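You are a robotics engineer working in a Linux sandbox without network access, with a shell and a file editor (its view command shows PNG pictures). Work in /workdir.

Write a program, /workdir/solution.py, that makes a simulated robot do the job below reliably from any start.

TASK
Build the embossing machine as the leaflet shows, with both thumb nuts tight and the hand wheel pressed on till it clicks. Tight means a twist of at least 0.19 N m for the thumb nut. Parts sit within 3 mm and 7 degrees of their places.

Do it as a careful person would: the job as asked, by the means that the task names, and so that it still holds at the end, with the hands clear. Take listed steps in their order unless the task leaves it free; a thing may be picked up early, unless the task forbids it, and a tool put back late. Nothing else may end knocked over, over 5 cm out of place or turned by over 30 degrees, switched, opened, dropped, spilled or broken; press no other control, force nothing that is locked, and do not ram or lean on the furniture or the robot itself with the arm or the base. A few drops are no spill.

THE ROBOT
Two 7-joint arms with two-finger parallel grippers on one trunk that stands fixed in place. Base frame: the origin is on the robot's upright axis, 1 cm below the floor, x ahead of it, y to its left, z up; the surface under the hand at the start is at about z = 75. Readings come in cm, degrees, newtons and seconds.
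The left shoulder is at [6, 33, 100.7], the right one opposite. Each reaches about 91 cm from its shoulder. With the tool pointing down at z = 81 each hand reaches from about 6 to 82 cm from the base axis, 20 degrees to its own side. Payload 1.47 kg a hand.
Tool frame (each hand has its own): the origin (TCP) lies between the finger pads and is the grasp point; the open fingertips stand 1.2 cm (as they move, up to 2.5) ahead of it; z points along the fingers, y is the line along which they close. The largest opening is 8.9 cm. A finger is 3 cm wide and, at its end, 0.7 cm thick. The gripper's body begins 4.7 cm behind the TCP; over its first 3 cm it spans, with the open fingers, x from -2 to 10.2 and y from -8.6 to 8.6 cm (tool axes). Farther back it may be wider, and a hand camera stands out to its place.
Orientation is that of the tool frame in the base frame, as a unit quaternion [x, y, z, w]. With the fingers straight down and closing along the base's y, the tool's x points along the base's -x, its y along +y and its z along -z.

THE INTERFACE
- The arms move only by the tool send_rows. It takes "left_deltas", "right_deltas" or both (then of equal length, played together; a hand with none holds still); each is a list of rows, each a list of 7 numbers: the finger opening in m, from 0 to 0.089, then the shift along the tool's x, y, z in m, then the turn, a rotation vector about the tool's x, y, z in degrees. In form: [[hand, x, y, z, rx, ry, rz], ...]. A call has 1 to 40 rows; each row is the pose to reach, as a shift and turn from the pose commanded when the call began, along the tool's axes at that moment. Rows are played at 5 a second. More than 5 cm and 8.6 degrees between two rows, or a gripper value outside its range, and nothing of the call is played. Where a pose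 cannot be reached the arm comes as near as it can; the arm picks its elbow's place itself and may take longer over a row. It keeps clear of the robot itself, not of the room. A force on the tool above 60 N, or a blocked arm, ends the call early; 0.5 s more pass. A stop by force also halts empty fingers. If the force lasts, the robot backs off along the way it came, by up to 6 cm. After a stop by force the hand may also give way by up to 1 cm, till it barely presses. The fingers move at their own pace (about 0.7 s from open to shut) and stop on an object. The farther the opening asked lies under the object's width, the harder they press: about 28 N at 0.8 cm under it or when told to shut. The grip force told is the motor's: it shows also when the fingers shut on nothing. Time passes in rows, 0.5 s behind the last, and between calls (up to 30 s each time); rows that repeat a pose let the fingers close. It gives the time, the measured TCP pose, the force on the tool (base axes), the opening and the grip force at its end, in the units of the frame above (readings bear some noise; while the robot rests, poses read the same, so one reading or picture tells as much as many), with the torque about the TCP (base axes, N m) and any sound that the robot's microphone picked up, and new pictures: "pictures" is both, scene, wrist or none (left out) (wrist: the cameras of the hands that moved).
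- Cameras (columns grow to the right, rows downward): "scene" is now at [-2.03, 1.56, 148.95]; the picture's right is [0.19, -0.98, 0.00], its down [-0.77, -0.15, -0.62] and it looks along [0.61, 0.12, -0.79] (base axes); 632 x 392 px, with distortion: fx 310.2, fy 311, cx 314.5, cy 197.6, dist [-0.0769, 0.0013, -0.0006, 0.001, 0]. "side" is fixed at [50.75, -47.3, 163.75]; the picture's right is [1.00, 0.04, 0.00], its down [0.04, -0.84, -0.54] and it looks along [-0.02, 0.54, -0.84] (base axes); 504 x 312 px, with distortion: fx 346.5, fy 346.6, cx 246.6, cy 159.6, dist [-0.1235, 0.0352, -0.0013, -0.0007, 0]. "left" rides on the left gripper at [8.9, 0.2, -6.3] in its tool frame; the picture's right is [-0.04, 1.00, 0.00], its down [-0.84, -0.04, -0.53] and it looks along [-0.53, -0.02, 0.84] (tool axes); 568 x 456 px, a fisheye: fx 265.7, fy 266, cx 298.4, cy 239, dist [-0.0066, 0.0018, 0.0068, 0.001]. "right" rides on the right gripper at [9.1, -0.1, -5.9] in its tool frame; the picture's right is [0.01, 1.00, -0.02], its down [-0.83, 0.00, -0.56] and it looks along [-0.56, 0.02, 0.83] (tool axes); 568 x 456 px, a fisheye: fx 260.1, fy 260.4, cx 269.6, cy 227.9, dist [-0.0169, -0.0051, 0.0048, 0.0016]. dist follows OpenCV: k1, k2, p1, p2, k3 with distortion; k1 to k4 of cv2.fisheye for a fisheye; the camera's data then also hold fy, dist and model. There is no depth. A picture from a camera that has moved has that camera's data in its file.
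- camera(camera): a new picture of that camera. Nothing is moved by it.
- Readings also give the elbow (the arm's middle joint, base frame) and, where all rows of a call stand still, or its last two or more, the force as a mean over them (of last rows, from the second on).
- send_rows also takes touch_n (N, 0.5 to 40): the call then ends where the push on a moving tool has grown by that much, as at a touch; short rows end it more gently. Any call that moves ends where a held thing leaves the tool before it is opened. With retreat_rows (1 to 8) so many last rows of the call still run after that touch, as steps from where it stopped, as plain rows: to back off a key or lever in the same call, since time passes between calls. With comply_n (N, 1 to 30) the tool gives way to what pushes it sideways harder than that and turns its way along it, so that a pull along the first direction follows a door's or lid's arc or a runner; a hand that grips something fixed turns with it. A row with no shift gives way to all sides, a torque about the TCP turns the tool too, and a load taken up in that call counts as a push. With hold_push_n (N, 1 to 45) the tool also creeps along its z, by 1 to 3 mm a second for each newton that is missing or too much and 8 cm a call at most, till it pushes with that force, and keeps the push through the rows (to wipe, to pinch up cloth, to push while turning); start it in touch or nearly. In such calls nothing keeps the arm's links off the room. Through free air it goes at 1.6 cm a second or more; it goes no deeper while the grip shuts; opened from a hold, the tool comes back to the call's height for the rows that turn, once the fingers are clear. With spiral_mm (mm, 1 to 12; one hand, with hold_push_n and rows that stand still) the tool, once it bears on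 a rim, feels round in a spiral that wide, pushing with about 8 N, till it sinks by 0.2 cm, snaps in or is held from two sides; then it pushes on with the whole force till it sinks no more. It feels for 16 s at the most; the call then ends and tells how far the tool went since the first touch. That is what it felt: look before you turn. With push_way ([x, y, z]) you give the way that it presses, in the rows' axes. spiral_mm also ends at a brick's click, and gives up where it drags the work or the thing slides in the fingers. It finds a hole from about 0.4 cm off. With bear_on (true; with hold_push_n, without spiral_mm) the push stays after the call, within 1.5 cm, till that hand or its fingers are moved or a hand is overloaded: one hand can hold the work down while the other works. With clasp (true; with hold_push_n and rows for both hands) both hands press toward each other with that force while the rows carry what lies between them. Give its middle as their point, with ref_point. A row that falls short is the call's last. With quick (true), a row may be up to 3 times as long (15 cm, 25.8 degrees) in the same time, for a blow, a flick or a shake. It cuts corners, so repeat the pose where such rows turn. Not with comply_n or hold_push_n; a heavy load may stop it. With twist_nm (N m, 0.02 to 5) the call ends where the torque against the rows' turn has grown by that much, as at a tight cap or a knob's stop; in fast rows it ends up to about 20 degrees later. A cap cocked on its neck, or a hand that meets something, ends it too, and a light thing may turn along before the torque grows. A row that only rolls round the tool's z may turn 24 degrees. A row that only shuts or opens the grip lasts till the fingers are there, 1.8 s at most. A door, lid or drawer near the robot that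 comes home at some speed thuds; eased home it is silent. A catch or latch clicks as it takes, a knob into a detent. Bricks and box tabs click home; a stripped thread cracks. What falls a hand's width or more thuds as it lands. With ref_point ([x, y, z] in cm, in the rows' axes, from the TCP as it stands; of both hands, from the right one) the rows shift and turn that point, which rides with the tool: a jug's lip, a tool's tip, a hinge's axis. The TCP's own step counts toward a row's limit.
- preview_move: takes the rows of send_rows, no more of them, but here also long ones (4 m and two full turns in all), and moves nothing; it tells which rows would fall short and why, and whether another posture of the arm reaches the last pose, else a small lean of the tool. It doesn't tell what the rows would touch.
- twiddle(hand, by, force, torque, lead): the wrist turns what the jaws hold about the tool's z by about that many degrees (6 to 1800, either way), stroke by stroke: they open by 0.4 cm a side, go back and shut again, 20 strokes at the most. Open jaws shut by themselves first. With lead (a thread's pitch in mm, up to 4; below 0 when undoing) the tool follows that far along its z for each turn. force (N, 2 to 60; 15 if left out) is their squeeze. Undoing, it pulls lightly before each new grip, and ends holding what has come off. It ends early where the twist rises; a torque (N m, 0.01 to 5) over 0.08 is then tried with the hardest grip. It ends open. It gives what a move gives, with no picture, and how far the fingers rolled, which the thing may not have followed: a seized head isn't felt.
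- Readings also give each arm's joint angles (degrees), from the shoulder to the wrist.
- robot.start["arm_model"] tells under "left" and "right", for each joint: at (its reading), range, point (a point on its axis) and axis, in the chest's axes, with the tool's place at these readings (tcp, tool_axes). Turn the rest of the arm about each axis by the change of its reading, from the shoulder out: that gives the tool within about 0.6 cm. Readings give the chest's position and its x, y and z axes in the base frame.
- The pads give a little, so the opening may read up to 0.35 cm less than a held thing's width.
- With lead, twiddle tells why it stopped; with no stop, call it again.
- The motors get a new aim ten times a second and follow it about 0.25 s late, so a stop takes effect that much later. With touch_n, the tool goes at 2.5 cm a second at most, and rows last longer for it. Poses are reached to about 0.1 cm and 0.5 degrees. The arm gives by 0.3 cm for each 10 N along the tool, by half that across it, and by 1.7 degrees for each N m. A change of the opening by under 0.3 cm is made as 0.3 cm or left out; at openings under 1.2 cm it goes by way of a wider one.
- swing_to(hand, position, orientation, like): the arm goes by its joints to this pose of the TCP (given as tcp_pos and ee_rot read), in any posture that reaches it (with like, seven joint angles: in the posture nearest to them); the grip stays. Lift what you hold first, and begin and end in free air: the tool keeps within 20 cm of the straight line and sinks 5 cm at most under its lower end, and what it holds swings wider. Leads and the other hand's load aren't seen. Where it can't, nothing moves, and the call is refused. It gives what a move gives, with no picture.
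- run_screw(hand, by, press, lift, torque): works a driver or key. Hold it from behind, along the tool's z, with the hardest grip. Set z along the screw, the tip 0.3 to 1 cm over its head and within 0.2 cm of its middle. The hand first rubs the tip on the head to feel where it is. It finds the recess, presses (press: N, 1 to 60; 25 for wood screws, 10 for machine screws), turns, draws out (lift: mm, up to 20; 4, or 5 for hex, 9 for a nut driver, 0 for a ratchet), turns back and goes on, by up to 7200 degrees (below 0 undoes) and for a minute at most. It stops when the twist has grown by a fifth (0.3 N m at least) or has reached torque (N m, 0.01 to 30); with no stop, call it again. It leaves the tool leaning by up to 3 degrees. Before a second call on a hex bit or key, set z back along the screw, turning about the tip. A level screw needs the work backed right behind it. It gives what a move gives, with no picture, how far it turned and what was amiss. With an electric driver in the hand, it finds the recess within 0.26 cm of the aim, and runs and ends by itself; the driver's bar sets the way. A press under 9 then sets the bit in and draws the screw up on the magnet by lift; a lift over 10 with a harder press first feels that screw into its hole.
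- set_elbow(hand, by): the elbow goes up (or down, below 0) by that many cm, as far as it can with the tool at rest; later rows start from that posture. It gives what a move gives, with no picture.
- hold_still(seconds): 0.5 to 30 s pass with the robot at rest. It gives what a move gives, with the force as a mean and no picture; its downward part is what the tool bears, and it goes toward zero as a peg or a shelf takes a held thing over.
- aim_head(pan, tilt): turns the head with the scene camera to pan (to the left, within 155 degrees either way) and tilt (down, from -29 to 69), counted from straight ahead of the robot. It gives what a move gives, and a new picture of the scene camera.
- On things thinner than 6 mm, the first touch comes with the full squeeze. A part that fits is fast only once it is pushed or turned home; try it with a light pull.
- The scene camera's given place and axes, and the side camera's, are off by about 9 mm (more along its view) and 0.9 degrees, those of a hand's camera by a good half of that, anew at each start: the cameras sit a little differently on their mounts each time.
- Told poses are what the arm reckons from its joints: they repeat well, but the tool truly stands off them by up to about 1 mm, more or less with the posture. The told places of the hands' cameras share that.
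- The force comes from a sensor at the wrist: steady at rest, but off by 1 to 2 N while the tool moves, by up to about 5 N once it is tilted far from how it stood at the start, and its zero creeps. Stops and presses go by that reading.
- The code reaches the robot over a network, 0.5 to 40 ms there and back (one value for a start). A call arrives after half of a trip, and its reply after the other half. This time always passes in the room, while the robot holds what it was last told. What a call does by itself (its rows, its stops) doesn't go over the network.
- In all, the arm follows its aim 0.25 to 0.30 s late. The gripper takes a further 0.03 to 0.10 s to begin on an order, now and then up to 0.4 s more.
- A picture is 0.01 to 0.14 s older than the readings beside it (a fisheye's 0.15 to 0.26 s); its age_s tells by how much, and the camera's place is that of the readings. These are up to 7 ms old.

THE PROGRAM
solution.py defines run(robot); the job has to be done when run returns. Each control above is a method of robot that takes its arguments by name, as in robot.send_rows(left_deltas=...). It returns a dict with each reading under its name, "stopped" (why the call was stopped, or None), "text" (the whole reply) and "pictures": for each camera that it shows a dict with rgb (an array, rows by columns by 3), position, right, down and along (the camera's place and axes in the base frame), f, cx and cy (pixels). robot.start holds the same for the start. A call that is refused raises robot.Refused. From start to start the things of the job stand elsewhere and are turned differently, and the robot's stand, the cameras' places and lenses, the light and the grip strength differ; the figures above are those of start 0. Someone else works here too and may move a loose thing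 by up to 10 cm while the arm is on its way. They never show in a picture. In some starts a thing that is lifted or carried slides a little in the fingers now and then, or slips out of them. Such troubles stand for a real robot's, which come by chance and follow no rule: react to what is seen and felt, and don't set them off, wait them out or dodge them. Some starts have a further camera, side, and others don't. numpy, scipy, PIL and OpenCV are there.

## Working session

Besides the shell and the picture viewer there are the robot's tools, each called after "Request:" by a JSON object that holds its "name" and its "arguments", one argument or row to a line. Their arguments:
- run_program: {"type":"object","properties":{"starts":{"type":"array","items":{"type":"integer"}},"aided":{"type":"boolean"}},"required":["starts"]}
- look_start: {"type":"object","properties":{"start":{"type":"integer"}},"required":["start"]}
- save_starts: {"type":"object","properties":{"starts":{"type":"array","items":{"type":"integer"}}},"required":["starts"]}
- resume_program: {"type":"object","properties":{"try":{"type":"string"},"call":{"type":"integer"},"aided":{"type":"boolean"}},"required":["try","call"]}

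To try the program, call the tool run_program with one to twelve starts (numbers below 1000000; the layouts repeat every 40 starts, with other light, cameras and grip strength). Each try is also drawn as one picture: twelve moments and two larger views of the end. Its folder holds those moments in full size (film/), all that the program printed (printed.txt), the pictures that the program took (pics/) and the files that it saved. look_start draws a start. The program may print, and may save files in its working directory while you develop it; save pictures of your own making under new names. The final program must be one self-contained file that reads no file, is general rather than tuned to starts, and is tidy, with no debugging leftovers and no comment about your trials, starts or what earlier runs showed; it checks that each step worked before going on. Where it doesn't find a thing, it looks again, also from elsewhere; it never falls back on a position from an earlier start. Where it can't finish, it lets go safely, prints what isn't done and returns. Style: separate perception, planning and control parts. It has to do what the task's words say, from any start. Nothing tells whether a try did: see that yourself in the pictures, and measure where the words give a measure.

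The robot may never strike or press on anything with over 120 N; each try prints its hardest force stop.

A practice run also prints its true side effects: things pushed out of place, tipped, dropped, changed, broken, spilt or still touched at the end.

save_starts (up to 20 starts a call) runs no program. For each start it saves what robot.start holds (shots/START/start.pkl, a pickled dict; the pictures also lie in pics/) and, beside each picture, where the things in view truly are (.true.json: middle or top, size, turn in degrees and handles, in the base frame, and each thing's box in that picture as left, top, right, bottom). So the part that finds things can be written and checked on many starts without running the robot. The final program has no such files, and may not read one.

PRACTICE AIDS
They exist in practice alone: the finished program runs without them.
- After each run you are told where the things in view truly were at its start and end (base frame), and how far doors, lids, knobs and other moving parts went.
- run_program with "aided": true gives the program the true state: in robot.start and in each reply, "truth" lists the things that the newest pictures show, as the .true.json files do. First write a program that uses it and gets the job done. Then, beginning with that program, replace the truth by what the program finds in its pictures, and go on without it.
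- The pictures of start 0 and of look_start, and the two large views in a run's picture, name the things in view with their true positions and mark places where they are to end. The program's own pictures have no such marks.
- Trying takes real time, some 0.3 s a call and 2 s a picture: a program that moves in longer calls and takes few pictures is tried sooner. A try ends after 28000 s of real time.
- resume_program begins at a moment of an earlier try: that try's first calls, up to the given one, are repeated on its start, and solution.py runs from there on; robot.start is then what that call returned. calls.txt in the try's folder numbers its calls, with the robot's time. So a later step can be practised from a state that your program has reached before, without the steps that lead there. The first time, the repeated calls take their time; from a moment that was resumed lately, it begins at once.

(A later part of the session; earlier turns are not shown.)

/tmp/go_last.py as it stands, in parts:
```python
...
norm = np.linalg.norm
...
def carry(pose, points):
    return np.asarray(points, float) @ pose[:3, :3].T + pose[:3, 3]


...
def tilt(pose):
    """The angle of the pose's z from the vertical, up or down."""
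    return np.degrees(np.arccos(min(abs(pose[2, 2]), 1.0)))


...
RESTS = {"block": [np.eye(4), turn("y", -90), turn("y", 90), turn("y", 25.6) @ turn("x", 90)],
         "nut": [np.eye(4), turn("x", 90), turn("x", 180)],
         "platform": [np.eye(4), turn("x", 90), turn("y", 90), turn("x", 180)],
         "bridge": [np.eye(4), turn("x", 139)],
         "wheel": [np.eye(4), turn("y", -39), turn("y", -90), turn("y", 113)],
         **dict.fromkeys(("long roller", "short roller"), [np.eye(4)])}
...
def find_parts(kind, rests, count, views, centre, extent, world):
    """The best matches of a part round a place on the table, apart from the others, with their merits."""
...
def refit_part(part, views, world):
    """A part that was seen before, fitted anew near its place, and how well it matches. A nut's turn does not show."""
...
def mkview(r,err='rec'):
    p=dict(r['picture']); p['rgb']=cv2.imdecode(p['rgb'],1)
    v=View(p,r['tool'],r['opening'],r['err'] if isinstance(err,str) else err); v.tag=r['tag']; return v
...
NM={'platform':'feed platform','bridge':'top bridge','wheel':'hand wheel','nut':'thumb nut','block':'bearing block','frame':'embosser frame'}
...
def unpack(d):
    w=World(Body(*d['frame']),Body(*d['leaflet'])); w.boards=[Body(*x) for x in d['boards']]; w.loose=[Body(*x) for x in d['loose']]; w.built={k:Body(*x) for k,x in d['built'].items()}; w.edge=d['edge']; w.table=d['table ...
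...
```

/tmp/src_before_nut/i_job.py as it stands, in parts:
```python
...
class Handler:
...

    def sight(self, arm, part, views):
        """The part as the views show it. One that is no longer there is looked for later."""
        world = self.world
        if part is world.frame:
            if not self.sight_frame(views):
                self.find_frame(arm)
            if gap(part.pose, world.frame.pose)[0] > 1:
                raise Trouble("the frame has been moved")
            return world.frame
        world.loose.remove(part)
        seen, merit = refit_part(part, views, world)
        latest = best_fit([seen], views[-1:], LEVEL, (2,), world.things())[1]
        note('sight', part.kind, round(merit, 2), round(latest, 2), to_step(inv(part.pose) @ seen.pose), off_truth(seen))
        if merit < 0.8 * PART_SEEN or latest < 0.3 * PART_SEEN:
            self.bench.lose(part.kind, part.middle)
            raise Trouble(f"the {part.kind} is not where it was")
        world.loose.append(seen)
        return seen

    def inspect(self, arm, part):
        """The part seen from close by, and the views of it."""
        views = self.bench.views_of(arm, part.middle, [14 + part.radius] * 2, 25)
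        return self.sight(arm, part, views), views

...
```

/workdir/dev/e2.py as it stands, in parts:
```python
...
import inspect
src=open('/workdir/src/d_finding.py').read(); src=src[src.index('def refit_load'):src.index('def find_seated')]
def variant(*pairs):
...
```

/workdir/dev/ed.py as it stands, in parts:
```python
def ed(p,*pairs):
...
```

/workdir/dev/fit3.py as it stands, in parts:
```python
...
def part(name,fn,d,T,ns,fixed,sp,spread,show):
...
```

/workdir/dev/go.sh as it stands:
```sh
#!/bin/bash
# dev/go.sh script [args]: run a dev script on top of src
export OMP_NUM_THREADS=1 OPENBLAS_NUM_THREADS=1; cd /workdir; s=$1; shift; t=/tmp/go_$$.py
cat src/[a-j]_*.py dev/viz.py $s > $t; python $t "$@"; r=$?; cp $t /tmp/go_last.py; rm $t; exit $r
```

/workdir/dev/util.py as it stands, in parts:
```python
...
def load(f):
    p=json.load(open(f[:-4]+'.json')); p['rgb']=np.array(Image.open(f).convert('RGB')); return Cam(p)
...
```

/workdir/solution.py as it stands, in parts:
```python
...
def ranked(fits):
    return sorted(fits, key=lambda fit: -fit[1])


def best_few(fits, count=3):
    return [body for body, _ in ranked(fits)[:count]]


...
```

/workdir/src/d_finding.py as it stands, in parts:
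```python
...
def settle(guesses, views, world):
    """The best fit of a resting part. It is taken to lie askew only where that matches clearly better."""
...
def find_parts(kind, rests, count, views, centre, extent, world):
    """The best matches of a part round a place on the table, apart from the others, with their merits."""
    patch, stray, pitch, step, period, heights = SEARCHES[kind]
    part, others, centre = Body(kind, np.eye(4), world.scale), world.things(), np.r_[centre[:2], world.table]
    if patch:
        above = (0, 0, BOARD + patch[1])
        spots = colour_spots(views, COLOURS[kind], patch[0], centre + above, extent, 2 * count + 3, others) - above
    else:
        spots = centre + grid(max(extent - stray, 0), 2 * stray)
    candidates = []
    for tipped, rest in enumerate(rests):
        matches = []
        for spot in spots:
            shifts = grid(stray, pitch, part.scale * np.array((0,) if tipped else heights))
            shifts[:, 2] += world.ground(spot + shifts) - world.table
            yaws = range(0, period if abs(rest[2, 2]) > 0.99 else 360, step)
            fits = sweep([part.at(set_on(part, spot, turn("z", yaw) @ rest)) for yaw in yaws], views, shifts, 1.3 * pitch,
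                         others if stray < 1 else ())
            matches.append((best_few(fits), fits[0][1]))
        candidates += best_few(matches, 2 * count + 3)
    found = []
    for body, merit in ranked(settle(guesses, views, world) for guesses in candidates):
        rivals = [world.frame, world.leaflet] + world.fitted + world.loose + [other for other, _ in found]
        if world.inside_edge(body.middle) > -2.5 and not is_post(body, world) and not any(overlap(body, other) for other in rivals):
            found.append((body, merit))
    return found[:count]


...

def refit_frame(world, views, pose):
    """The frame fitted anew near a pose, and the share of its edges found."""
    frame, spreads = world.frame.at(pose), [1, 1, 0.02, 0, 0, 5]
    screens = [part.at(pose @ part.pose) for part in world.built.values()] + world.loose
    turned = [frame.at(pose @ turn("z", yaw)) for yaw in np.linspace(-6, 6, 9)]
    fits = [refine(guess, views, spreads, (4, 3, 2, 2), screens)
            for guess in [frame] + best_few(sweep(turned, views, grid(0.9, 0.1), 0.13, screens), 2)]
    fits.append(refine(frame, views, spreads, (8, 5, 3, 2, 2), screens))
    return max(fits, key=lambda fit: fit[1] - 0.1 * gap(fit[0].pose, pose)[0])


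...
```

```bash
cd /workdir && sleep 60; cat /tmp/b_new.txt; grep -h "found block" runs/03[23]_*/log.txt | cut -c1-190 | sed 's/\[[-0-9., ]*\]//g' | head -40
```

```text
026_start12  0.47 0.45 0.43x(0.4,0/90) 0.41 0.30x(6.0,0/8)
026_start7  0.55x(0.5,0/90) 0.54 0.40 0.35x(0.8,0/87) 0.35
>> found block [(0.72, 1, ), (0.59, 0, ), (0.58, 0, ), (0.48, 0, )]
>> found block [(0.72, 2, ), (0.7, 3, ), (0.66, 3, ), (0.65, 8, )]
>> found block [(0.64, 86, )]
>> found block [(0.7, 0, )]
>> found block [(0.66, 86, )]
>> found block [(0.52, 0, ), (0.46, 0, ), (0.46, 0, ), (0.36, 0, )]
>> found block [(0.75, 2, ), (0.72, 4, ), (0.54, 0, ), (0.49, 0, )]
>> found block [(0.59, 0, ), (0.52, 0, ), (0.52, 0, ), (0.5, 0, )]
>> found block [(0.56, 0, )]
>> found block [(0.74, 0, ), (0.71, 0, ), (0.69, 0, ), (0.6, 0, )]
>> found block [(0.68, 0, ), (0.64, 0, ), (0.59, 0, ), (0.48, 0, )]
>> found block [(0.76, 2, ), (0.52, 0, ), (0.51, 0, ), (0.42, 0, )]
>> found block [(0.68, 0, ), (0.65, 0, ), (0.58, 0, ), (0.53, 0, )]
>> found block [(0.62, 0, ), (0.58, 7, ), (0.52, 0, ), (0.39, 0, )]
>> found block [(0.5, 4, ), (0.49, 0, ), (0.38, 0, ), (0.3, 79, )]
>> found block [(0.47, 0, )]
>> found block [(0.48, 0, ), (0.44, 0, ), (0.42, 0, ), (0.28, 90, )]
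>> found block [(0.61, 0, ), (0.55, 90, )]
>> found block [(0.62, 3, ), (0.54, 0, ), (0.44, 0, ), (0.38, 0, )]
>> found block [(0.66, 0, )]
>> found block [(0.63, 0, ), (0.6, 0, ), (0.55, 0, ), (0.48, 0, )]
>> found block [(0.61, 0, ), (0.57, 0, ), (0.56, 0, ), (0.47, 0, )]
>> found block [(0.64, 0, ), (0.49, 0, ), (0.36, 0, ), (0.31, 90, )]
>> found block [(0.53, 0, )]
>> found block [(0.72, 0, ), (0.71, 0, ), (0.69, 0, ), (0.67, 0, )]
>> found block [(0.68, 0, ), (0.65, 0, ), (0.46, 0, ), (0.44, 0, )]
>> found block [(0.69, 0, )]
>> found block [(0.69, 0, ), (0.67, 0, ), (0.62, 0, ), (0.45, 0, )]
>> found block [(0.42, 0, ), (0.35, 0, ), (0.35, 0, ), (0.27, 90, )]
>> found block [(0.44, 0, ), (0.16, 90, )]
>> found block [(0.13, 90, )]
>> found block [(0.17, 90, )]
>> found block 
>> found block [(0.29, 90, )]
>> found block [(0.17, 90, )]
>> found block [(0.39, 90, )]
>> found block [(0.12, 90, )]
>> found block [(0.23, 90, )]
>> found block [(0.1, 90, )]
>> found block [(0.16, 90, )]
```

```bash
cd /workdir && cat > dev/e7.py <<'EOF'
rows=[]; t0=time.time()
for f in sorted(glob.glob('/tmp/sets/*.pkl'))[::2]:
    D=pickle.load(open(f,'rb'))
    for kind,I in D['picks']:
        if kind!='block' or len(I)<3: continue
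        r=D['R'][I[-1]]; w=unpack(r['state']); V=[mkview(D['R'][i]) for i in I]
        p=min((p for p in w.loose if p.kind==kind),key=lambda p:norm(p.middle-carry(V[-1].tool,(0,0,5)))); w.loose.remove(p)
        T=[t for t in r['truth'] or [] if t['name']==NM[kind] and norm(p.middle-t['centre'])<.5]
        if not T: continue
        t=T[0]; a,m=refit_part(p,V[:2],w); up=t['tilt'] in (0,180)
        o=[(find_parts(kind,[rest],1,V[:2],p.middle,1.5,w) or [(0,0)])[0][1] for rest in RESTS[kind]]
        rows.append([up,m]+o)
        if not up or max(o[1:])>m-.1: print(f[10:-4],I,t['tilt'],round(tilt(p.pose)),np.round(rows[-1],2),flush=True)
rows=np.array(rows); u=rows[rows[:,0]>0]; print(len(u),np.percentile(u[:,1],[0,5,50]),np.percentile(u[:,3:].max(1),[50,95,100]),time.time()-t0)
EOF
timeout 570 dev/go.sh dev/e7.py; cat /tmp/b_new.txt
```

```text
024_start1 [44, 45, 46] 0 0 [1.   0.4  0.42 0.3  0.37 0.25]
026_start12 [57, 58, 59] 0 0 [1.   0.58 0.58 0.37 0.5  0.34]
026_start14 [46, 47, 48] 90 88 [0.   0.68 0.19 0.37 0.72 0.37]
026_start23 [71, 72, 73] 90 88 [0.   0.62 0.21 0.62 0.3  0.31]
027_start0 [52, 53, 54] 90 89 [0.   0.71 0.26 0.69 0.38 0.45]
027_start28 [55, 56, 57] 0 0 [1.   0.44 0.46 0.41 0.36 0.25]
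138 [0.395 0.484 0.629] [0.316 0.423 0.501] 179.86679601669312
026_start12  0.47 0.45 0.43x(0.4,0/90) 0.41 0.30x(6.0,0/8)
026_start7  0.55x(0.5,0/90) 0.54 0.40 0.35x(0.8,0/87) 0.35
027_start22  0.68x(0.7,0/5) 0.62 0.50 0.49 0.49x(0.6,0/90)
```

```bash
cd /workdir && pkill -f go_ ; PYTHONPATH=dev python - <<'EOF'
from ed import ed
ed('d_finding.py','''        candidates += best_few(matches, 2 * count + 3)
''','''        for guesses in best_few(matches, 2 * count + 3):
            body, merit = settle(guesses, views, world)
            candidates.append((body, 0.85 * merit if tipped else merit))
''','ranked(settle(guesses, views, world) for guesses in candidates):','ranked(candidates):',
'''def refit_frame(world, views, pose):''','''def review_part(part, views, world):
    """A part fitted anew from close by. A small one may prove to lie otherwise than it seemed from afar."""
    fits = [refit_part(part, views, world)]
    if part.radius < 3 and fits[0][1] < 0.55:
        fits += [refit_part(other, views, world) for other, _ in find_parts(part.kind, RESTS[part.kind], 1, views, part.middle, 1.5, world)]
    return ranked(fits)[0]


def refit_frame(world, views, pose):''')
ed('i_job.py','def sight(self, arm, part, views):','def sight(self, arm, part, views, refit=refit_part):',
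'seen, merit = refit_part(part, views, world)','seen, merit = refit(part, views, world)',
'return self.sight(arm, part, views), views','return self.sight(arm, part, views, review_part), views')
EOF
dev/build.sh; python dev/lint.py solution.py | grep -v "unused local"
```

```text
unused: []
attrs? {'SWIVELS', 'SOLVED'}
```

Request:
{"name": "run_program", "arguments": {
  "starts": [100,119,99,41,50,51,52,54,55,66],
  "aided": true
}}

```text
start 100: the program ran to its end; ended at 1279 s after 642 calls; force stops 0; side effects: none; picture: runs/040_start100/film.png
truly, at the start (base frame, cm): long roller middle [53.2, 14.3, 77.2], turned -163.0 degrees; short roller middle [59.5, 17.0, 77.2], turned -163.0 degrees; top bridge middle [66.5, 18.4, 77.2], turned 107.0 degrees; bearing block middle [45.1, -25.8, 76.1], turned 79.0 degrees; bearing block middle [39.5, -31.4, 75.4], turned 64.0 degrees; bearing block middle [49.3, -39.1, 76.1], turned 71.0 degrees; bearing block middle [41.2, -41.8, 76.1], turned -97.0 degrees; feed platform middle [59.7, -33.1, 77.1], turned 67.0 degrees; feed platform middle [58.5, -46.1, 77.1], turned -113.0 degrees; thumb nut middle [49.6, -46.1, 75.8], turned 166.0 degrees; thumb nut middle [47.0, -41.9, 75.8], turned 65.0 degrees; hand wheel middle [50.5, -31.3, 78.4], turned 73.0 degrees; fittings board middle [52.3, -37.9, 77.1], turned -107.0 degrees; embosser frame middle [58.2, -6.6, 80.6], turned -73.0 degrees; roller board middle [60.4, 17.1, 75.6], turned -73.0 degrees
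truly, at the end (base frame, cm): long roller middle [58.2, -7.1, 79.2], turned -163.0 degrees; short roller middle [58.1, -6.3, 82.3], turned -163.0 degrees; top bridge middle [58.1, -6.7, 86.2], turned -73.0 degrees; bearing block middle [56.5, -1.5, 80.7], turned 107.0 degrees; bearing block middle [56.5, -1.5, 83.8], turned 107.0 degrees; bearing block middle [59.7, -11.6, 83.8], turned -72.0 degrees; bearing block middle [59.6, -11.6, 80.7], turned -72.0 degrees; feed platform middle [52.8, -8.3, 78.4], turned -74.0 degrees; feed platform middle [63.5, -4.9, 78.4], turned -73.0 degrees; thumb nut middle [61.5, -11.5, 86.3], turned -132.0 degrees; thumb nut middle [54.8, -1.8, 86.3], turned -148.0 degrees; hand wheel middle [60.8, -15.2, 79.2], turned -163.0 degrees; fittings board middle [52.3, -37.9, 77.1], turned -107.0 degrees
The nut is tightened to 0.32 N m.
The nut is tightened to 0.33 N m.
The machine is built.

start 119: the program ran to its end; ended at 1875 s after 955 calls; force stops 0; side effects: none; picture: runs/040_start119/film.png
truly, at the start (base frame, cm): long roller middle [57.3, 44.0, 77.2], turned 13.0 degrees; short roller middle [63.3, 46.2, 77.2], turned 13.0 degrees; top bridge middle [68.9, 48.6, 77.1], turned 99.0 degrees; bearing block middle [67.6, -7.9, 76.1], turned 94.0 degrees; bearing block middle [62.1, -3.8, 76.1], turned 16.0 degrees; bearing block middle [65.4, -13.4, 76.1], turned 80.0 degrees; bearing block middle [67.1, -16.5, 76.1], turned -21.0 degrees; feed platform middle [73.3, -0.5, 77.1], turned 97.0 degrees; feed platform middle [82.1, -8.4, 77.1], turned 177.0 degrees; thumb nut middle [73.5, -9.3, 75.8], turned 126.0 degrees; thumb nut middle [72.4, -13.4, 75.8], turned -166.0 degrees; hand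 wheel middle [66.6, -3.7, 78.3], turned 117.0 degrees; fittings board middle [72.2, -7.0, 77.1], turned -63.0 degrees; embosser frame middle [64.6, 23.4, 80.3], turned -54.0 degrees
truly, at the end (base frame, cm): long roller middle [61.1, 14.0, 79.0], turned -20.0 degrees; short roller middle [61.4, 14.7, 81.9], turned -20.0 degrees; top bridge middle [61.4, 14.4, 85.7], turned -111.0 degrees; bearing block middle [59.6, 9.8, 80.5], turned -110.0 degrees; bearing block middle [63.1, 19.2, 80.5], turned 70.0 degrees; bearing block middle [63.1, 19.2, 83.4], turned 70.0 degrees; bearing block middle [59.6, 9.8, 83.4], turned -110.0 degrees; feed platform middle [66.3, 12.5, 78.3], turned -111.0 degrees; feed platform middle [56.3, 16.2, 78.3], turned 70.0 degrees; thumb nut middle [61.6, 20.0, 85.8], turned -68.0 degrees; thumb nut middle [61.0, 8.8, 85.8], turned -5.0 degrees; hand wheel middle [58.4, 6.4, 79.0], turned -20.0 degrees
upper bearing block at the gear end: the block is not where it was
top bridge: the left arm did not arrive: stopped in row 4 (left hand): the held thing left the tool; the commanded pose is now the measured one
The nut is tightened to 0.34 N m.
The nut is tightened to 0.32 N m.
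The machine is built.

start 99: the program ran to its end; ended at 1395 s after 761 calls; force stops 0; side effects: none; picture: runs/040_start99/film.png
truly, at the start (base frame, cm): long roller middle [53.2, 23.5, 76.3], turned -1.0 degrees; short roller middle [60.3, 24.3, 76.3], turned 179.0 degrees; top bridge middle [68.9, 23.2, 76.3], turned 75.0 degrees; bearing block middle [46.4, -19.9, 75.1], turned 163.0 degrees; bearing block middle [47.3, -27.2, 75.1], turned -177.0 degrees; bearing block middle [56.4, -36.8, 75.1], turned 17.0 degrees; bearing block middle [45.4, -36.6, 75.1], turned 168.0 degrees; feed platform middle [64.3, -30.7, 76.2], turned 83.0 degrees; feed platform middle [65.8, -40.7, 75.9], turned 16.0 degrees; thumb nut middle [50.2, -30.2, 74.9], turned 127.0 degrees; thumb nut middle [51.7, -34.7, 74.9], turned 136.0 degrees; hand wheel middle [53.7, -22.9, 77.5], turned 81.0 degrees; embosser frame middle [61.0, -2.5, 79.7], turned -51.0 degrees; roller board middle [61.2, 24.0, 74.7], turned -91.0 degrees; fittings board middle [56.4, -29.2, 76.2], turned -99.0 degrees; embosser leaflet middle [88.6, 0.5, 86.7], turned -106.0 degrees
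truly, at the end (base frame, cm): long roller middle [61.9, -3.7, 78.3], turned 38.0 degrees; short roller middle [61.4, -3.1, 81.4], turned -142.0 degrees; top bridge middle [61.6, -3.4, 85.4], turned 127.0 degrees; bearing block middle [64.8, -7.5, 79.8], turned -52.0 degrees; bearing block middle [58.3, 0.8, 82.9], turned 128.0 degrees; bearing block middle [64.8, -7.5, 82.9], turned -54.0 degrees; bearing block middle [58.3, 0.8, 79.8], turned 128.0 degrees; feed platform middle [66.1, 0.2, 77.5], turned 128.0 degrees; feed platform middle [57.2, -6.9, 77.5], turned -52.0 degrees; thumb nut middle [66.5, -6.7, 85.5], turned 64.0 degrees; thumb nut middle [56.7, 0.0, 85.5], turned -14.0 degrees; hand wheel middle [67.2, -10.4, 78.3], turned 39.0 degrees
upper bearing block at the wheel end: the right arm did not arrive: stopped in row 4 (right hand): the held thing left the tool; the commanded pose is now the measured one
The nut is tightened to 0.36 N m.
The nut is tightened to 0.36 N m.
The machine is built.

start 41: the program ran to its end; ended at 1796 s after 961 calls; force stops 0; side effects: none; picture: runs/040_start41/film.png
truly, at the start (base frame, cm): long roller middle [62.3, 38.8, 76.5], turned -1.0 degrees; short roller middle [68.4, 39.4, 76.5], turned -1.0 degrees; top bridge middle [77.6, 30.9, 75.9], turned 67.0 degrees; bearing block middle [66.1, -6.4, 75.5], turned -49.0 degrees; bearing block middle [67.0, -12.9, 75.5], turned 29.0 degrees; bearing block middle [65.7, -16.3, 75.5], turned 150.0 degrees; bearing block middle [68.6, -20.0, 75.5], turned -23.0 degrees; feed platform middle [81.3, -9.9, 76.4], turned 70.0 degrees; feed platform middle [77.8, -19.2, 76.4], turned -26.0 degrees; thumb nut middle [70.1, -16.8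, 75.3], turned -66.0 degrees; thumb nut middle [84.2, -16.4, 75.3], turned -97.0 degrees; hand wheel middle [72.0, -10.1, 77.6], turned 91.0 degrees; embosser frame middle [71.1, 8.9, 79.5], turned -118.0 degrees; fittings board middle [75.3, -15.2, 76.4], turned -89.0 degrees; roller board middle [69.5, 39.2, 75.1], turned -91.0 degrees
truly, at the end (base frame, cm): long roller middle [64.1, 10.4, 78.3], turned -31.0 degrees; short roller middle [64.4, 11.0, 81.0], turned -31.0 degrees; top bridge middle [64.2, 10.6, 84.6], turned -121.0 degrees; bearing block middle [66.7, 14.8, 79.7], turned 59.0 degrees; bearing block middle [66.7, 14.9, 82.4], turned 59.0 degrees; bearing block middle [61.9, 6.6, 82.4], turned -121.0 degrees; bearing block middle [61.9, 6.7, 79.7], turned -120.0 degrees; feed platform middle [68.6, 8.1, 77.5], turned 60.0 degrees; feed platform middle [59.9, 13.3, 77.5], turned -121.0 degrees; thumb nut middle [65.5, 15.9, 84.7], turned 61.0 degrees; thumb nut middle [63.1, 5.5, 84.7], turned 35.0 degrees; hand wheel middle [60.1, 3.8, 78.3], turned -26.0 degrees
upper bearing block at the gear end: the block is not where it was
The nut is tightened to 0.30 N m.
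The nut is tightened to 0.33 N m.
The machine is built.

start 50: the program ran to its end; ended at 1788 s after 839 calls; force stops 0; side effects: none; picture: runs/040_start50/film.png
truly, at the start (base frame, cm): long roller middle [60.3, 34.3, 77.0], turned 179.0 degrees; short roller middle [67.2, 35.0, 77.0], turned 179.0 degrees; top bridge middle [75.3, 36.3, 76.9], turned -96.0 degrees; bearing block middle [68.3, -8.1, 75.8], turned 141.0 degrees; bearing block middle [67.3, -17.9, 75.8], turned -64.0 degrees; bearing block middle [69.6, -22.1, 75.8], turned -150.0 degrees; bearing block middle [68.2, -26.6, 75.8], turned 130.0 degrees; feed platform middle [79.8, -9.4, 76.9], turned -70.0 degrees; feed platform middle [84.0, -21.0, 76.9], turned 42.0 degrees; thumb nut middle [74.3, -23.0, 75.6], turned -140.0 degrees; thumb nut middle [79.7, -17.2, 75.6], turned -120.0 degrees; hand wheel middle [72.9, -12.0, 78.2], turned 99.0 degrees; roller board middle [68.1, 34.7, 75.3], turned -91.0 degrees; embosser frame middle [72.5, 10.4, 80.4], turned -78.0 degrees
truly, at the end (base frame, cm): long roller middle [63.6, 10.5, 79.0], turned -167.0 degrees; short roller middle [63.4, 11.2, 82.1], turned -167.0 degrees; top bridge middle [63.6, 10.8, 86.2], turned 103.0 degrees; bearing block middle [64.7, 5.8, 83.7], turned -77.0 degrees; bearing block middle [62.3, 16.3, 80.6], turned 103.0 degrees; bearing block middle [62.3, 16.2, 83.7], turned 103.0 degrees; bearing block middle [64.7, 5.8, 80.6], turned -78.0 degrees; feed platform middle [58.0, 9.6, 78.2], turned -77.0 degrees; feed platform middle [69.2, 12.2, 78.2], turned -77.0 degrees; thumb nut middle [60.5, 16.1, 86.3], turned -137.0 degrees; thumb nut middle [66.6, 5.7, 86.3], turned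 -69.0 degrees; hand wheel middle [65.6, 2.0, 79.0], turned 13.0 degrees
upper bearing block at the gear end: the block is not where it was
The nut is tightened to 0.35 N m.
The nut is tightened to 0.34 N m.
The machine is built.

start 51: the program ran to its end; ended at 1505 s after 738 calls; force stops 0; side effects: none; picture: runs/040_start51/film.png
truly, at the start (base frame, cm): long roller middle [65.6, 27.6, 76.1], turned 166.0 degrees; short roller middle [72.5, 26.7, 76.1], turned 166.0 degrees; top bridge middle [77.3, 21.1, 76.0], turned -99.0 degrees; bearing block middle [63.2, -18.2, 74.9], turned 69.0 degrees; bearing block middle [76.4, -22.9, 74.9], turned -156.0 degrees; bearing block middle [73.5, -28.7, 74.9], turned -132.0 degrees; bearing block middle [66.1, -31.8, 74.9], turned 0.0 degrees; feed platform middle [81.2, -16.6, 76.0], turned 77.0 degrees; feed platform middle [82.7, -29.7, 76.0], turned 101.0 degrees; thumb nut middle [71.6, -24.3, 74.7], turned 119.0 degrees; thumb nut middle [70.5, -31.9, 74.7], turned -87.0 degrees; hand wheel middle [70.1, -18.1, 77.4], turned 95.0 degrees; embosser frame middle [71.5, 3.3, 79.5], turned -101.0 degrees; roller board middle [73.3, 26.2, 74.5], turned -104.0 degrees
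truly, at the end (base frame, cm): long roller middle [67.6, 1.5, 78.1], turned 163.0 degrees; short roller middle [67.9, 2.3, 81.2], turned 163.0 degrees; top bridge middle [67.9, 2.0, 85.3], turned -107.0 degrees; bearing block middle [66.2, -3.1, 79.7], turned -107.0 degrees; bearing block middle [69.4, 7.2, 82.8], turned 73.0 degrees; bearing block middle [66.3, -3.1, 82.8], turned -107.0 degrees; bearing block middle [69.4, 7.2, 79.7], turned 73.0 degrees; feed platform middle [62.3, 3.8, 77.3], turned 73.0 degrees; feed platform middle [73.3, 0.4, 77.3], turned -108.0 degrees; thumb nut middle [67.9, -3.9, 85.4], turned 5.0 degrees; thumb nut middle [67.8, 8.1, 85.4], turned -113.0 degrees; hand wheel middle [65.1, -6.7, 78.1], turned 158.0 degrees
upper bearing block at the gear end: the block is not where it was
The nut is tightened to 0.39 N m.
The nut is tightened to 0.36 N m.
The machine is built.

start 52: the program ran to its end; ended at 1281 s after 534 calls; force stops 0; side effects: emb left was pushed out of place; picture: runs/040_start52/film.png
truly, at the start (base frame, cm): long roller middle [48.7, 33.2, 77.1], turned 6.0 degrees; short roller middle [55.1, 33.2, 77.0], turned -150.0 degrees; top bridge middle [61.6, 34.5, 77.1], turned 93.0 degrees; bearing block middle [50.7, -7.0, 75.5], turned 114.0 degrees; bearing block middle [64.2, -7.7, 76.1], turned -123.0 degrees; bearing block middle [59.2, -18.8, 76.1], turned -125.0 degrees; bearing block middle [69.0, -22.2, 76.1], turned 122.0 degrees; feed platform middle [70.6, -10.1, 77.0], turned 126.0 degrees; feed platform middle [77.8, -21.4, 77.0], turned -148.0 degrees; thumb nut middle [63.1, -19.3, 75.9], turned 11.0 degrees; thumb nut middle [61.9, -24.7, 75.9], turned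 38.0 degrees; hand wheel middle [64.3, -12.1, 78.2], turned 101.0 degrees; roller board middle [55.8, 34.5, 75.7], turned -84.0 degrees; embosser frame middle [67.4, 10.1, 80.2], turned -99.0 degrees; fittings board middle [68.7, -16.5, 77.0], turned -77.0 degrees
truly, at the end (base frame, cm): long roller middle [55.2, 6.3, 78.9], turned -10.0 degrees; short roller middle [73.3, -3.8, 75.9], turned -78.0 degrees; top bridge middle [57.7, -13.9, 76.3], turned -86.0 degrees; bearing block middle [56.1, 11.5, 80.3], turned 80.0 degrees; bearing block middle [64.2, -7.8, 76.1], turned -123.0 degrees; bearing block middle [60.7, -27.7, 75.9], turned 154.0 degrees; bearing block middle [54.5, 2.1, 80.3], turned -100.0 degrees; feed platform middle [71.1, -15.9, 77.0], turned 120.0 degrees; feed platform middle [77.8, -21.4, 77.0], turned -148.0 degrees; thumb nut middle [63.1, -19.4, 75.9], turned 11.0 degrees; thumb nut middle [65.8, -27.9, 75.7], turned 82.0 degrees; hand wheel middle [64.3, -12.2, 78.2], turned 102.0 degrees
short roller: the frame is not to be seen
short roller: the left arm did not arrive: it fell short
short roller: the left arm did not arrive: it fell short
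short roller: the short roller is not where it was
short roller: the short roller is not where it was
short roller: the short roller is not where it was
short roller: the fingers met something on their way to the short roller
short roller: there is no way to take the short roller to its place
short roller: there is no way to take the short roller to its place
short roller: there is no way to take the short roller to its place
short roller: there is no way to take the short roller to its place
short roller: there is no way to take the short roller to its place
Not done: short roller, upper bearing block at the gear end, upper bearing block at the wheel end, top bridge, thumb nut at the gear end, thumb nut at the wheel end, rear feed platform, front feed platform, hand wheel

start 54: the program ran to its end; ended at 2694 s after 1300 calls; force stops 0; side effects: none; picture: runs/040_start54/film.png
truly, at the start (base frame, cm): long roller middle [49.0, 49.4, 77.0], turned 1.0 degrees; short roller middle [55.3, 50.3, 77.0], turned 1.0 degrees; top bridge middle [65.6, 52.3, 76.9], turned -125.0 degrees; bearing block middle [64.5, -6.6, 75.9], turned 57.0 degrees; bearing block middle [55.5, 3.4, 75.0], turned -5.0 degrees; bearing block middle [68.3, -9.7, 75.9], turned 102.0 degrees; bearing block middle [66.9, -12.8, 75.9], turned 0.0 degrees; feed platform middle [71.1, 3.1, 76.9], turned 99.0 degrees; feed platform middle [77.8, -2.7, 76.9], turned -127.0 degrees; thumb nut middle [70.0, -4.6, 75.7], turned -176.0 degrees; thumb nut middle [73.0, -8.2, 75.7], turned 134.0 degrees; hand wheel middle [64.2, 0.3, 78.1], turned 118.0 degrees; fittings board middle [69.6, -2.8, 76.9], turned -62.0 degrees; embosser frame middle [65.0, 22.3, 80.1],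 turned -52.0 degrees; roller board middle [56.4, 50.0, 75.5], turned -89.0 degrees
truly, at the end (base frame, cm): long roller middle [53.2, 29.4, 78.8], turned -2.0 degrees; short roller middle [53.2, 30.1, 81.6], turned -1.0 degrees; top bridge middle [53.1, 29.8, 85.3], turned 88.0 degrees; bearing block middle [53.3, 34.8, 80.2], turned 88.0 degrees; bearing block middle [53.0, 25.1, 83.1], turned -92.0 degrees; bearing block middle [53.3, 34.8, 83.1], turned 89.0 degrees; bearing block middle [53.1, 25.0, 80.2], turned -92.0 degrees; feed platform middle [58.4, 29.7, 78.1], turned -91.0 degrees; feed platform middle [47.9, 29.9, 78.1], turned -91.0 degrees; thumb nut middle [51.6, 35.1, 85.4], turned -87.0 degrees; thumb nut middle [54.7, 24.6, 85.4], turned 35.0 degrees; hand wheel middle [58.4, 9.0, 76.5], turned 51.0 degrees; embosser frame middle [53.2, 29.8, 80.1], turned -91.0 degrees
The nut is tightened to 0.36 N m.
thumb nut at the wheel end: the nut is not where it was
thumb nut at the wheel end: the fingers missed the nut
thumb nut at the wheel end: there is no way to take the thumb nut at the wheel end to its place
The nut is tightened to 0.33 N m.
hand wheel: the wheel is not where it was
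hand wheel: the wheel is not where it was
hand wheel: there is no way to take the hand wheel to its place
hand wheel: the wheel is not where it was
hand wheel: there is no way to take the hand wheel to its place
Not done: hand wheel

start 55: the program ran to its end; ended at 1644 s after 869 calls; force stops 0; side effects: none; picture: runs/040_start55/film.png
truly, at the start (base frame, cm): long roller middle [71.1, 8.0, 77.3], turned -39.0 degrees; short roller middle [76.3, 4.8, 77.3], turned -39.0 degrees; top bridge middle [82.7, -1.8, 77.3], turned 44.0 degrees; bearing block middle [54.6, -44.6, 76.3], turned -105.0 degrees; bearing block middle [57.8, -37.7, 75.7], turned 101.0 degrees; bearing block middle [74.5, -53.7, 75.7], turned -20.0 degrees; bearing block middle [62.2, -54.8, 76.3], turned -56.0 degrees; feed platform middle [69.3, -48.3, 77.2], turned -58.0 degrees; feed platform middle [68.6, -59.3, 77.2], turned 73.0 degrees; thumb nut middle [57.8, -54.5, 76.1], turned 21.0 degrees; thumb nut middle [54.6, -58.4, 76.1], turned 79.0 degrees; hand wheel middle [61.4, -46.0, 78.5], turned 76.0 degrees; embosser frame middle [69.8, -20.5, 80.4], turned -52.0 degrees; fittings board middle [63.3, -51.9, 77.2], turned -104.0 degrees; roller board middle [77.0, 3.9, 75.9], turned -129.0 degrees
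truly, at the end (base frame, cm): long roller middle [61.3, -11.3, 79.1], turned -10.0 degrees; short roller middle [61.4, -10.6, 81.9], turned 169.0 degrees; top bridge middle [61.3, -10.9, 85.5], turned 80.0 degrees; bearing block middle [62.3, -6.1, 80.5], turned 80.0 degrees; bearing block middle [60.5, -15.5, 80.5], turned -99.0 degrees; bearing block middle [62.2, -6.2, 83.3], turned 80.0 degrees; bearing block middle [60.5, -15.5, 83.3], turned -101.0 degrees; feed platform middle [66.4, -11.9, 78.4], turned -101.0 degrees; feed platform middle [56.4, -9.9, 78.4], turned -101.0 degrees; thumb nut middle [62.0, -16.2, 85.6], turned 10.0 degrees; thumb nut middle [60.7, -5.6, 85.6], turned 63.0 degrees; hand wheel middle [59.9, -18.9, 79.1], turned -9.0 degrees
The nut is tightened to 0.34 N m.
The nut is tightened to 0.33 N m.
front feed platform: the platform is not where it was
The machine is built.

start 66: the program ran to its end; ended at 1323 s after 654 calls; force stops 0; side effects: none; picture: runs/040_start66/film.png
truly, at the start (base frame, cm): long roller middle [73.2, 7.8, 76.1], turned -30.0 degrees; short roller middle [79.1, 5.2, 76.1], turned -30.0 degrees; top bridge middle [85.1, 0.6, 76.1], turned -127.0 degrees; bearing block middle [57.5, -34.4, 75.0], turned 43.0 degrees; bearing block middle [57.2, -41.7, 75.0], turned 10.0 degrees; bearing block middle [66.6, -45.3, 75.0], turned -161.0 degrees; bearing block middle [61.2, -51.7, 75.0], turned -79.0 degrees; feed platform middle [72.2, -40.6, 76.0], turned -86.0 degrees; feed platform middle [73.4, -53.0, 76.0], turned 55.0 degrees; thumb nut middle [58.9, -46.9, 74.8], turned 30.0 degrees; thumb nut middle [64.7, -54.0, 74.8], turned -112.0 degrees; hand wheel middle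 [63.2, -39.0, 77.3], turned 77.0 degrees; fittings board middle [65.3, -45.1, 76.0], turned -103.0 degrees
truly, at the end (base frame, cm): long roller middle [65.3, -19.4, 78.0], turned 13.0 degrees; short roller middle [65.1, -18.8, 80.9], turned 13.0 degrees; top bridge middle [65.3, -19.0, 84.7], turned -77.0 degrees; bearing block middle [66.3, -23.8, 79.4], turned -76.0 degrees; bearing block middle [64.1, -14.1, 79.4], turned 102.0 degrees; bearing block middle [64.1, -14.1, 82.4], turned 103.0 degrees; bearing block middle [66.3, -23.8, 82.4], turned -77.0 degrees; feed platform middle [70.4, -17.8, 77.2], turned -77.0 degrees; feed platform middle [60.1, -20.3, 77.2], turned 103.0 degrees; thumb nut middle [62.4, -14.2, 84.8], turned 154.0 degrees; thumb nut middle [68.1, -23.9, 84.8], turned -34.0 degrees; hand wheel middle [67.2, -27.3, 78.0], turned 16.0 degrees
The nut is tightened to 0.37 N m.
The nut is tightened to 0.38 N m.
The machine is built.
```

```bash
cd /workdir && grep -n ">>\|=====" runs/040_start52/log.txt | cut -c1-210 | head -64
```

```text
33:>> boards 0.6
44:>> board 0.42
45:>> found platform [(0.82, 0, [77.8, -21.5, 77.0]), (0.7, 0, [70.7, -10.2, 77.0])]
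46:>> found wheel [(0.73, 2, [64.4, -12.2, 78.2])]
47:>> found block [(0.66, 0, [59.2, -18.9, 76.1]), (0.64, 0, [64.3, -7.8, 76.1]), (0.61, 0, [69.1, -22.2, 76.1]), (0.58, 0, [50.8, -7.1, 75.5])]
48:>> found nut [(0.91, 0, [61.9, -24.8, 75.9]), (0.85, 0, [63.2, -19.4, 75.9])]
59:>> board 0.37
60:>> found bridge [(0.7, 0, [61.6, 34.5, 77.1])]
61:>> found short roller [(0.51, 4, [55.1, 33.1, 76.9]), (0.49, 1, [48.6, 33.8, 77.1])]
62:>> ===== long roller call 52 cpu 41
66:>> frame 0.74 [-0.01 -0.05 -0.01  0.    0.    0.01] true-est [-0.01 -0.03  0.02] yaw 0.6 tilt 0
76:>> frame 0.7 [ 0.08 -0.01 -0.    0.    0.   -0.21] true-est [ 0.02 -0.04  0.02] yaw 0.1 tilt 0
83:>> sight long roller 0.54 0.49 [ 0.    0.04  0.   -0.   -0.    0.05] true-est [-0.09  0.01  0.  ] yaw 0.1 tilt 90
87:>> sight long roller 0.54 0.52 [-0.04 -0.   -0.   -0.   -0.    0.1 ] true-est [-0.06  0.02  0.  ] yaw 0.0 tilt 90
95:>> load 0.39 [ 0.    0.01  0.    0.   -0.   -0.01] true-est [-0.01 -0.03 -0.01] yaw -5.9 tilt 89
96:>> frame 0.74 [ 0.   -0.   -0.01  0.    0.    0.04] true-est [ 0.01 -0.04  0.03] yaw 0.0 tilt 0
100:>> load 0.43 [-0.01  0.01 -0.   -0.    0.01 -0.01] true-est [-0.05  0.01  0.01] yaw -2.7 tilt 90
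101:>> frame 0.74 [-0.   -0.02 -0.01  0.    0.   -0.04] true-est [ 0.02 -0.02  0.04] yaw 0.1 tilt 0
103:>> ===== long roller hover call 84 cpu 46
107:>> lower (0, 0) [-0.1   0.    0.02]
112:>> frame 0.72 [-0.01  0.01  0.02  0.    0.   -0.08] true-est [ 0.03 -0.03  0.02] yaw 0.2 tilt 0
113:>> sits 0.67 [-0.15 -0.04  0.06] [-0.23  1.56  0.27] true-est [-0.14 -0.05 -0.05] yaw 0.2 tilt 90
114:>> ===== lower bearing block at the gear end call 91 cpu 47
122:>> sight block 0.39 0.46 [ 0.13  0.09 -0.01  0.    0.   -2.13] true-est [-0.01  0.01  0.02] yaw 0.8 tilt 0
126:>> sight block 0.41 0.49 [-0.03  0.03 -0.04  0.    0.    0.9 ] true-est [-0.05  0.01  0.06] yaw -0.1 tilt 0
134:>> load 0.62 [0. 0. 0. 0. 0. 0.] true-est [ 0.14 -0.03  0.01] yaw -0.9 tilt 1
135:>> frame 0.75 [ 0.02 -0.05 -0.01  0.    0.    0.04] true-est [0.01 0.02 0.03] yaw 0.1 tilt 0
139:>> load 0.71 [0. 0. 0. 0. 0. 0.] true-est [ 0.12 -0.02  0.12] yaw -0.9 tilt 1
140:>> frame 0.77 [-0.   -0.01 -0.01  0.    0.   -0.01] true-est [0.02 0.02 0.05] yaw 0.1 tilt 0
142:>> ===== lower bearing block at the gear end hover call 112 cpu 53
145:>> lower (0, 0) [ 0.01  0.03 -0.07]
150:>> frame 0.75 [ 0.01  0.04  0.    0.    0.   -0.01] true-est [ 0.01 -0.02  0.04] yaw 0.1 tilt 0
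151:>> sits 0.65 [ 0.12  0.02 -0.03] [-0.11 -1.18  0.45] true-est [ 0.08  0.03 -0.02] yaw -0.9 tilt 1
152:>> ===== lower bearing block at the wheel end call 118 cpu 54
162:>> sight block 0.65 0.69 [ 0.    0.02 -0.04  0.    0.    0.72] true-est [-0.01 -0.05  0.09] yaw 0.3 tilt 0
167:>> sight block 0.66 0.59 [-0.04  0.03 -0.01  0.    0.    0.3 ] true-est [-0.05 -0.06  0.1 ] yaw -0.0 tilt 0
176:>> load 0.62 [0. 0. 0. 0. 0. 0.] true-est [-0.1  -0.11  0.12] yaw -0.2 tilt 0
177:>> frame 0.82 [0.03 0.06 0.03 0.   0.   0.08] true-est [-0.02 -0.08  0.02] yaw 0.1 tilt 0
181:>> load 0.63 [0. 0. 0. 0. 0. 0.] true-est [-0.1  -0.08  0.05] yaw -0.5 tilt 1
182:>> frame 0.82 [-0.    0.02  0.01  0.    0.   -0.04] true-est [-0.02 -0.09  0.01] yaw 0.1 tilt 0
184:>> ===== lower bearing block at the wheel end hover call 143 cpu 59
187:>> lower (0, 0) [-0.02  0.01 -0.14]
192:>> frame 0.8 [-0.01 -0.01  0.02  0.    0.    0.07] true-est [-0.01 -0.08 -0.01] yaw 0.0 tilt 0
193:>> sits 0.77 [-0.11 -0.   -0.05] [ 0.3  -0.92 -1.88] true-est [-0.09 -0.03 -0.08] yaw 0.0 tilt 0
194:>> ===== short roller call 149 cpu 59
203:>> sight short roller 0.52 0.58 [-0.1  -0.05 -0.02 -1.32 -1.83  0.4 ] true-est [-0.04  0.01  0.09] yaw 25.3 tilt 85
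207:>> sight short roller 0.5 0.49 [-0.01  0.03  0.   -0.04  0.01 -0.38] true-est [-0.02 -0.01  0.09] yaw 25.7 tilt 85
215:>> load 0.16 [ 0.  0. -0.  0.  0.  0.] true-est [-0.02 -0.03  0.19] yaw -26.0 tilt 91
216:>> frame 0.18 [ 0.61  0.97 -0.    0.    0.   -1.25] true-est [-0.62 -1.05 -0.01] yaw 1.3 tilt 0
224:>> frame wide 0.1 [  4.93   5.55  -0.     0.     0.   -16.35] true-est [-4.94 -5.63 -0.01] yaw 16.4 tilt 0
225:>> TROUBLE the frame is not to be seen
226:>> ===== short roller call 174 cpu 68
229:>> TROUBLE the left arm did not arrive: it fell short
230:>> ===== short roller call 176 cpu 68
233:>> TROUBLE the left arm did not arrive: it fell short
234:>> ===== short roller call 178 cpu 68
239:>> load 0.02 [-0. -0. -0.  0. -0.  0.] true-est [-0.07  0.2   0.95] yaw -22.1 tilt 117
249:>> frame 0.52 [-0.1  -0.71 -0.02  0.    0.    0.17] true-est [-0.01  0.01  0.01] yaw -0.1 tilt 0
250:>> sits 0.26 [ 0.03  0.04 -0.21] [0.13 1.18 0.26] true-est [ 6.72 19.18 -5.85] yaw 20.9 tilt 91
257:>> sight short roller 0.09 0.1 [  0.11  -0.01   0.     0.    -0.   178.38] true-est [ 5.48  2.37 -0.13] yaw 13.5 tilt 91
258:>> TROUBLE the short roller is not where it was
259:>> ===== short roller call 197 cpu 70
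266:>> frame 0.54 [-0.    0.02 -0.01  0.    0.   -0.07] true-est [-0.01 -0.01  0.02] yaw -0.1 tilt 0
267:>> sits 0.27 [-0.08 -0.08 -0.07] [-0.02 -1.01 -0.34] true-est [ 6.7  19.17 -5.84] yaw 20.9 tilt 91
```

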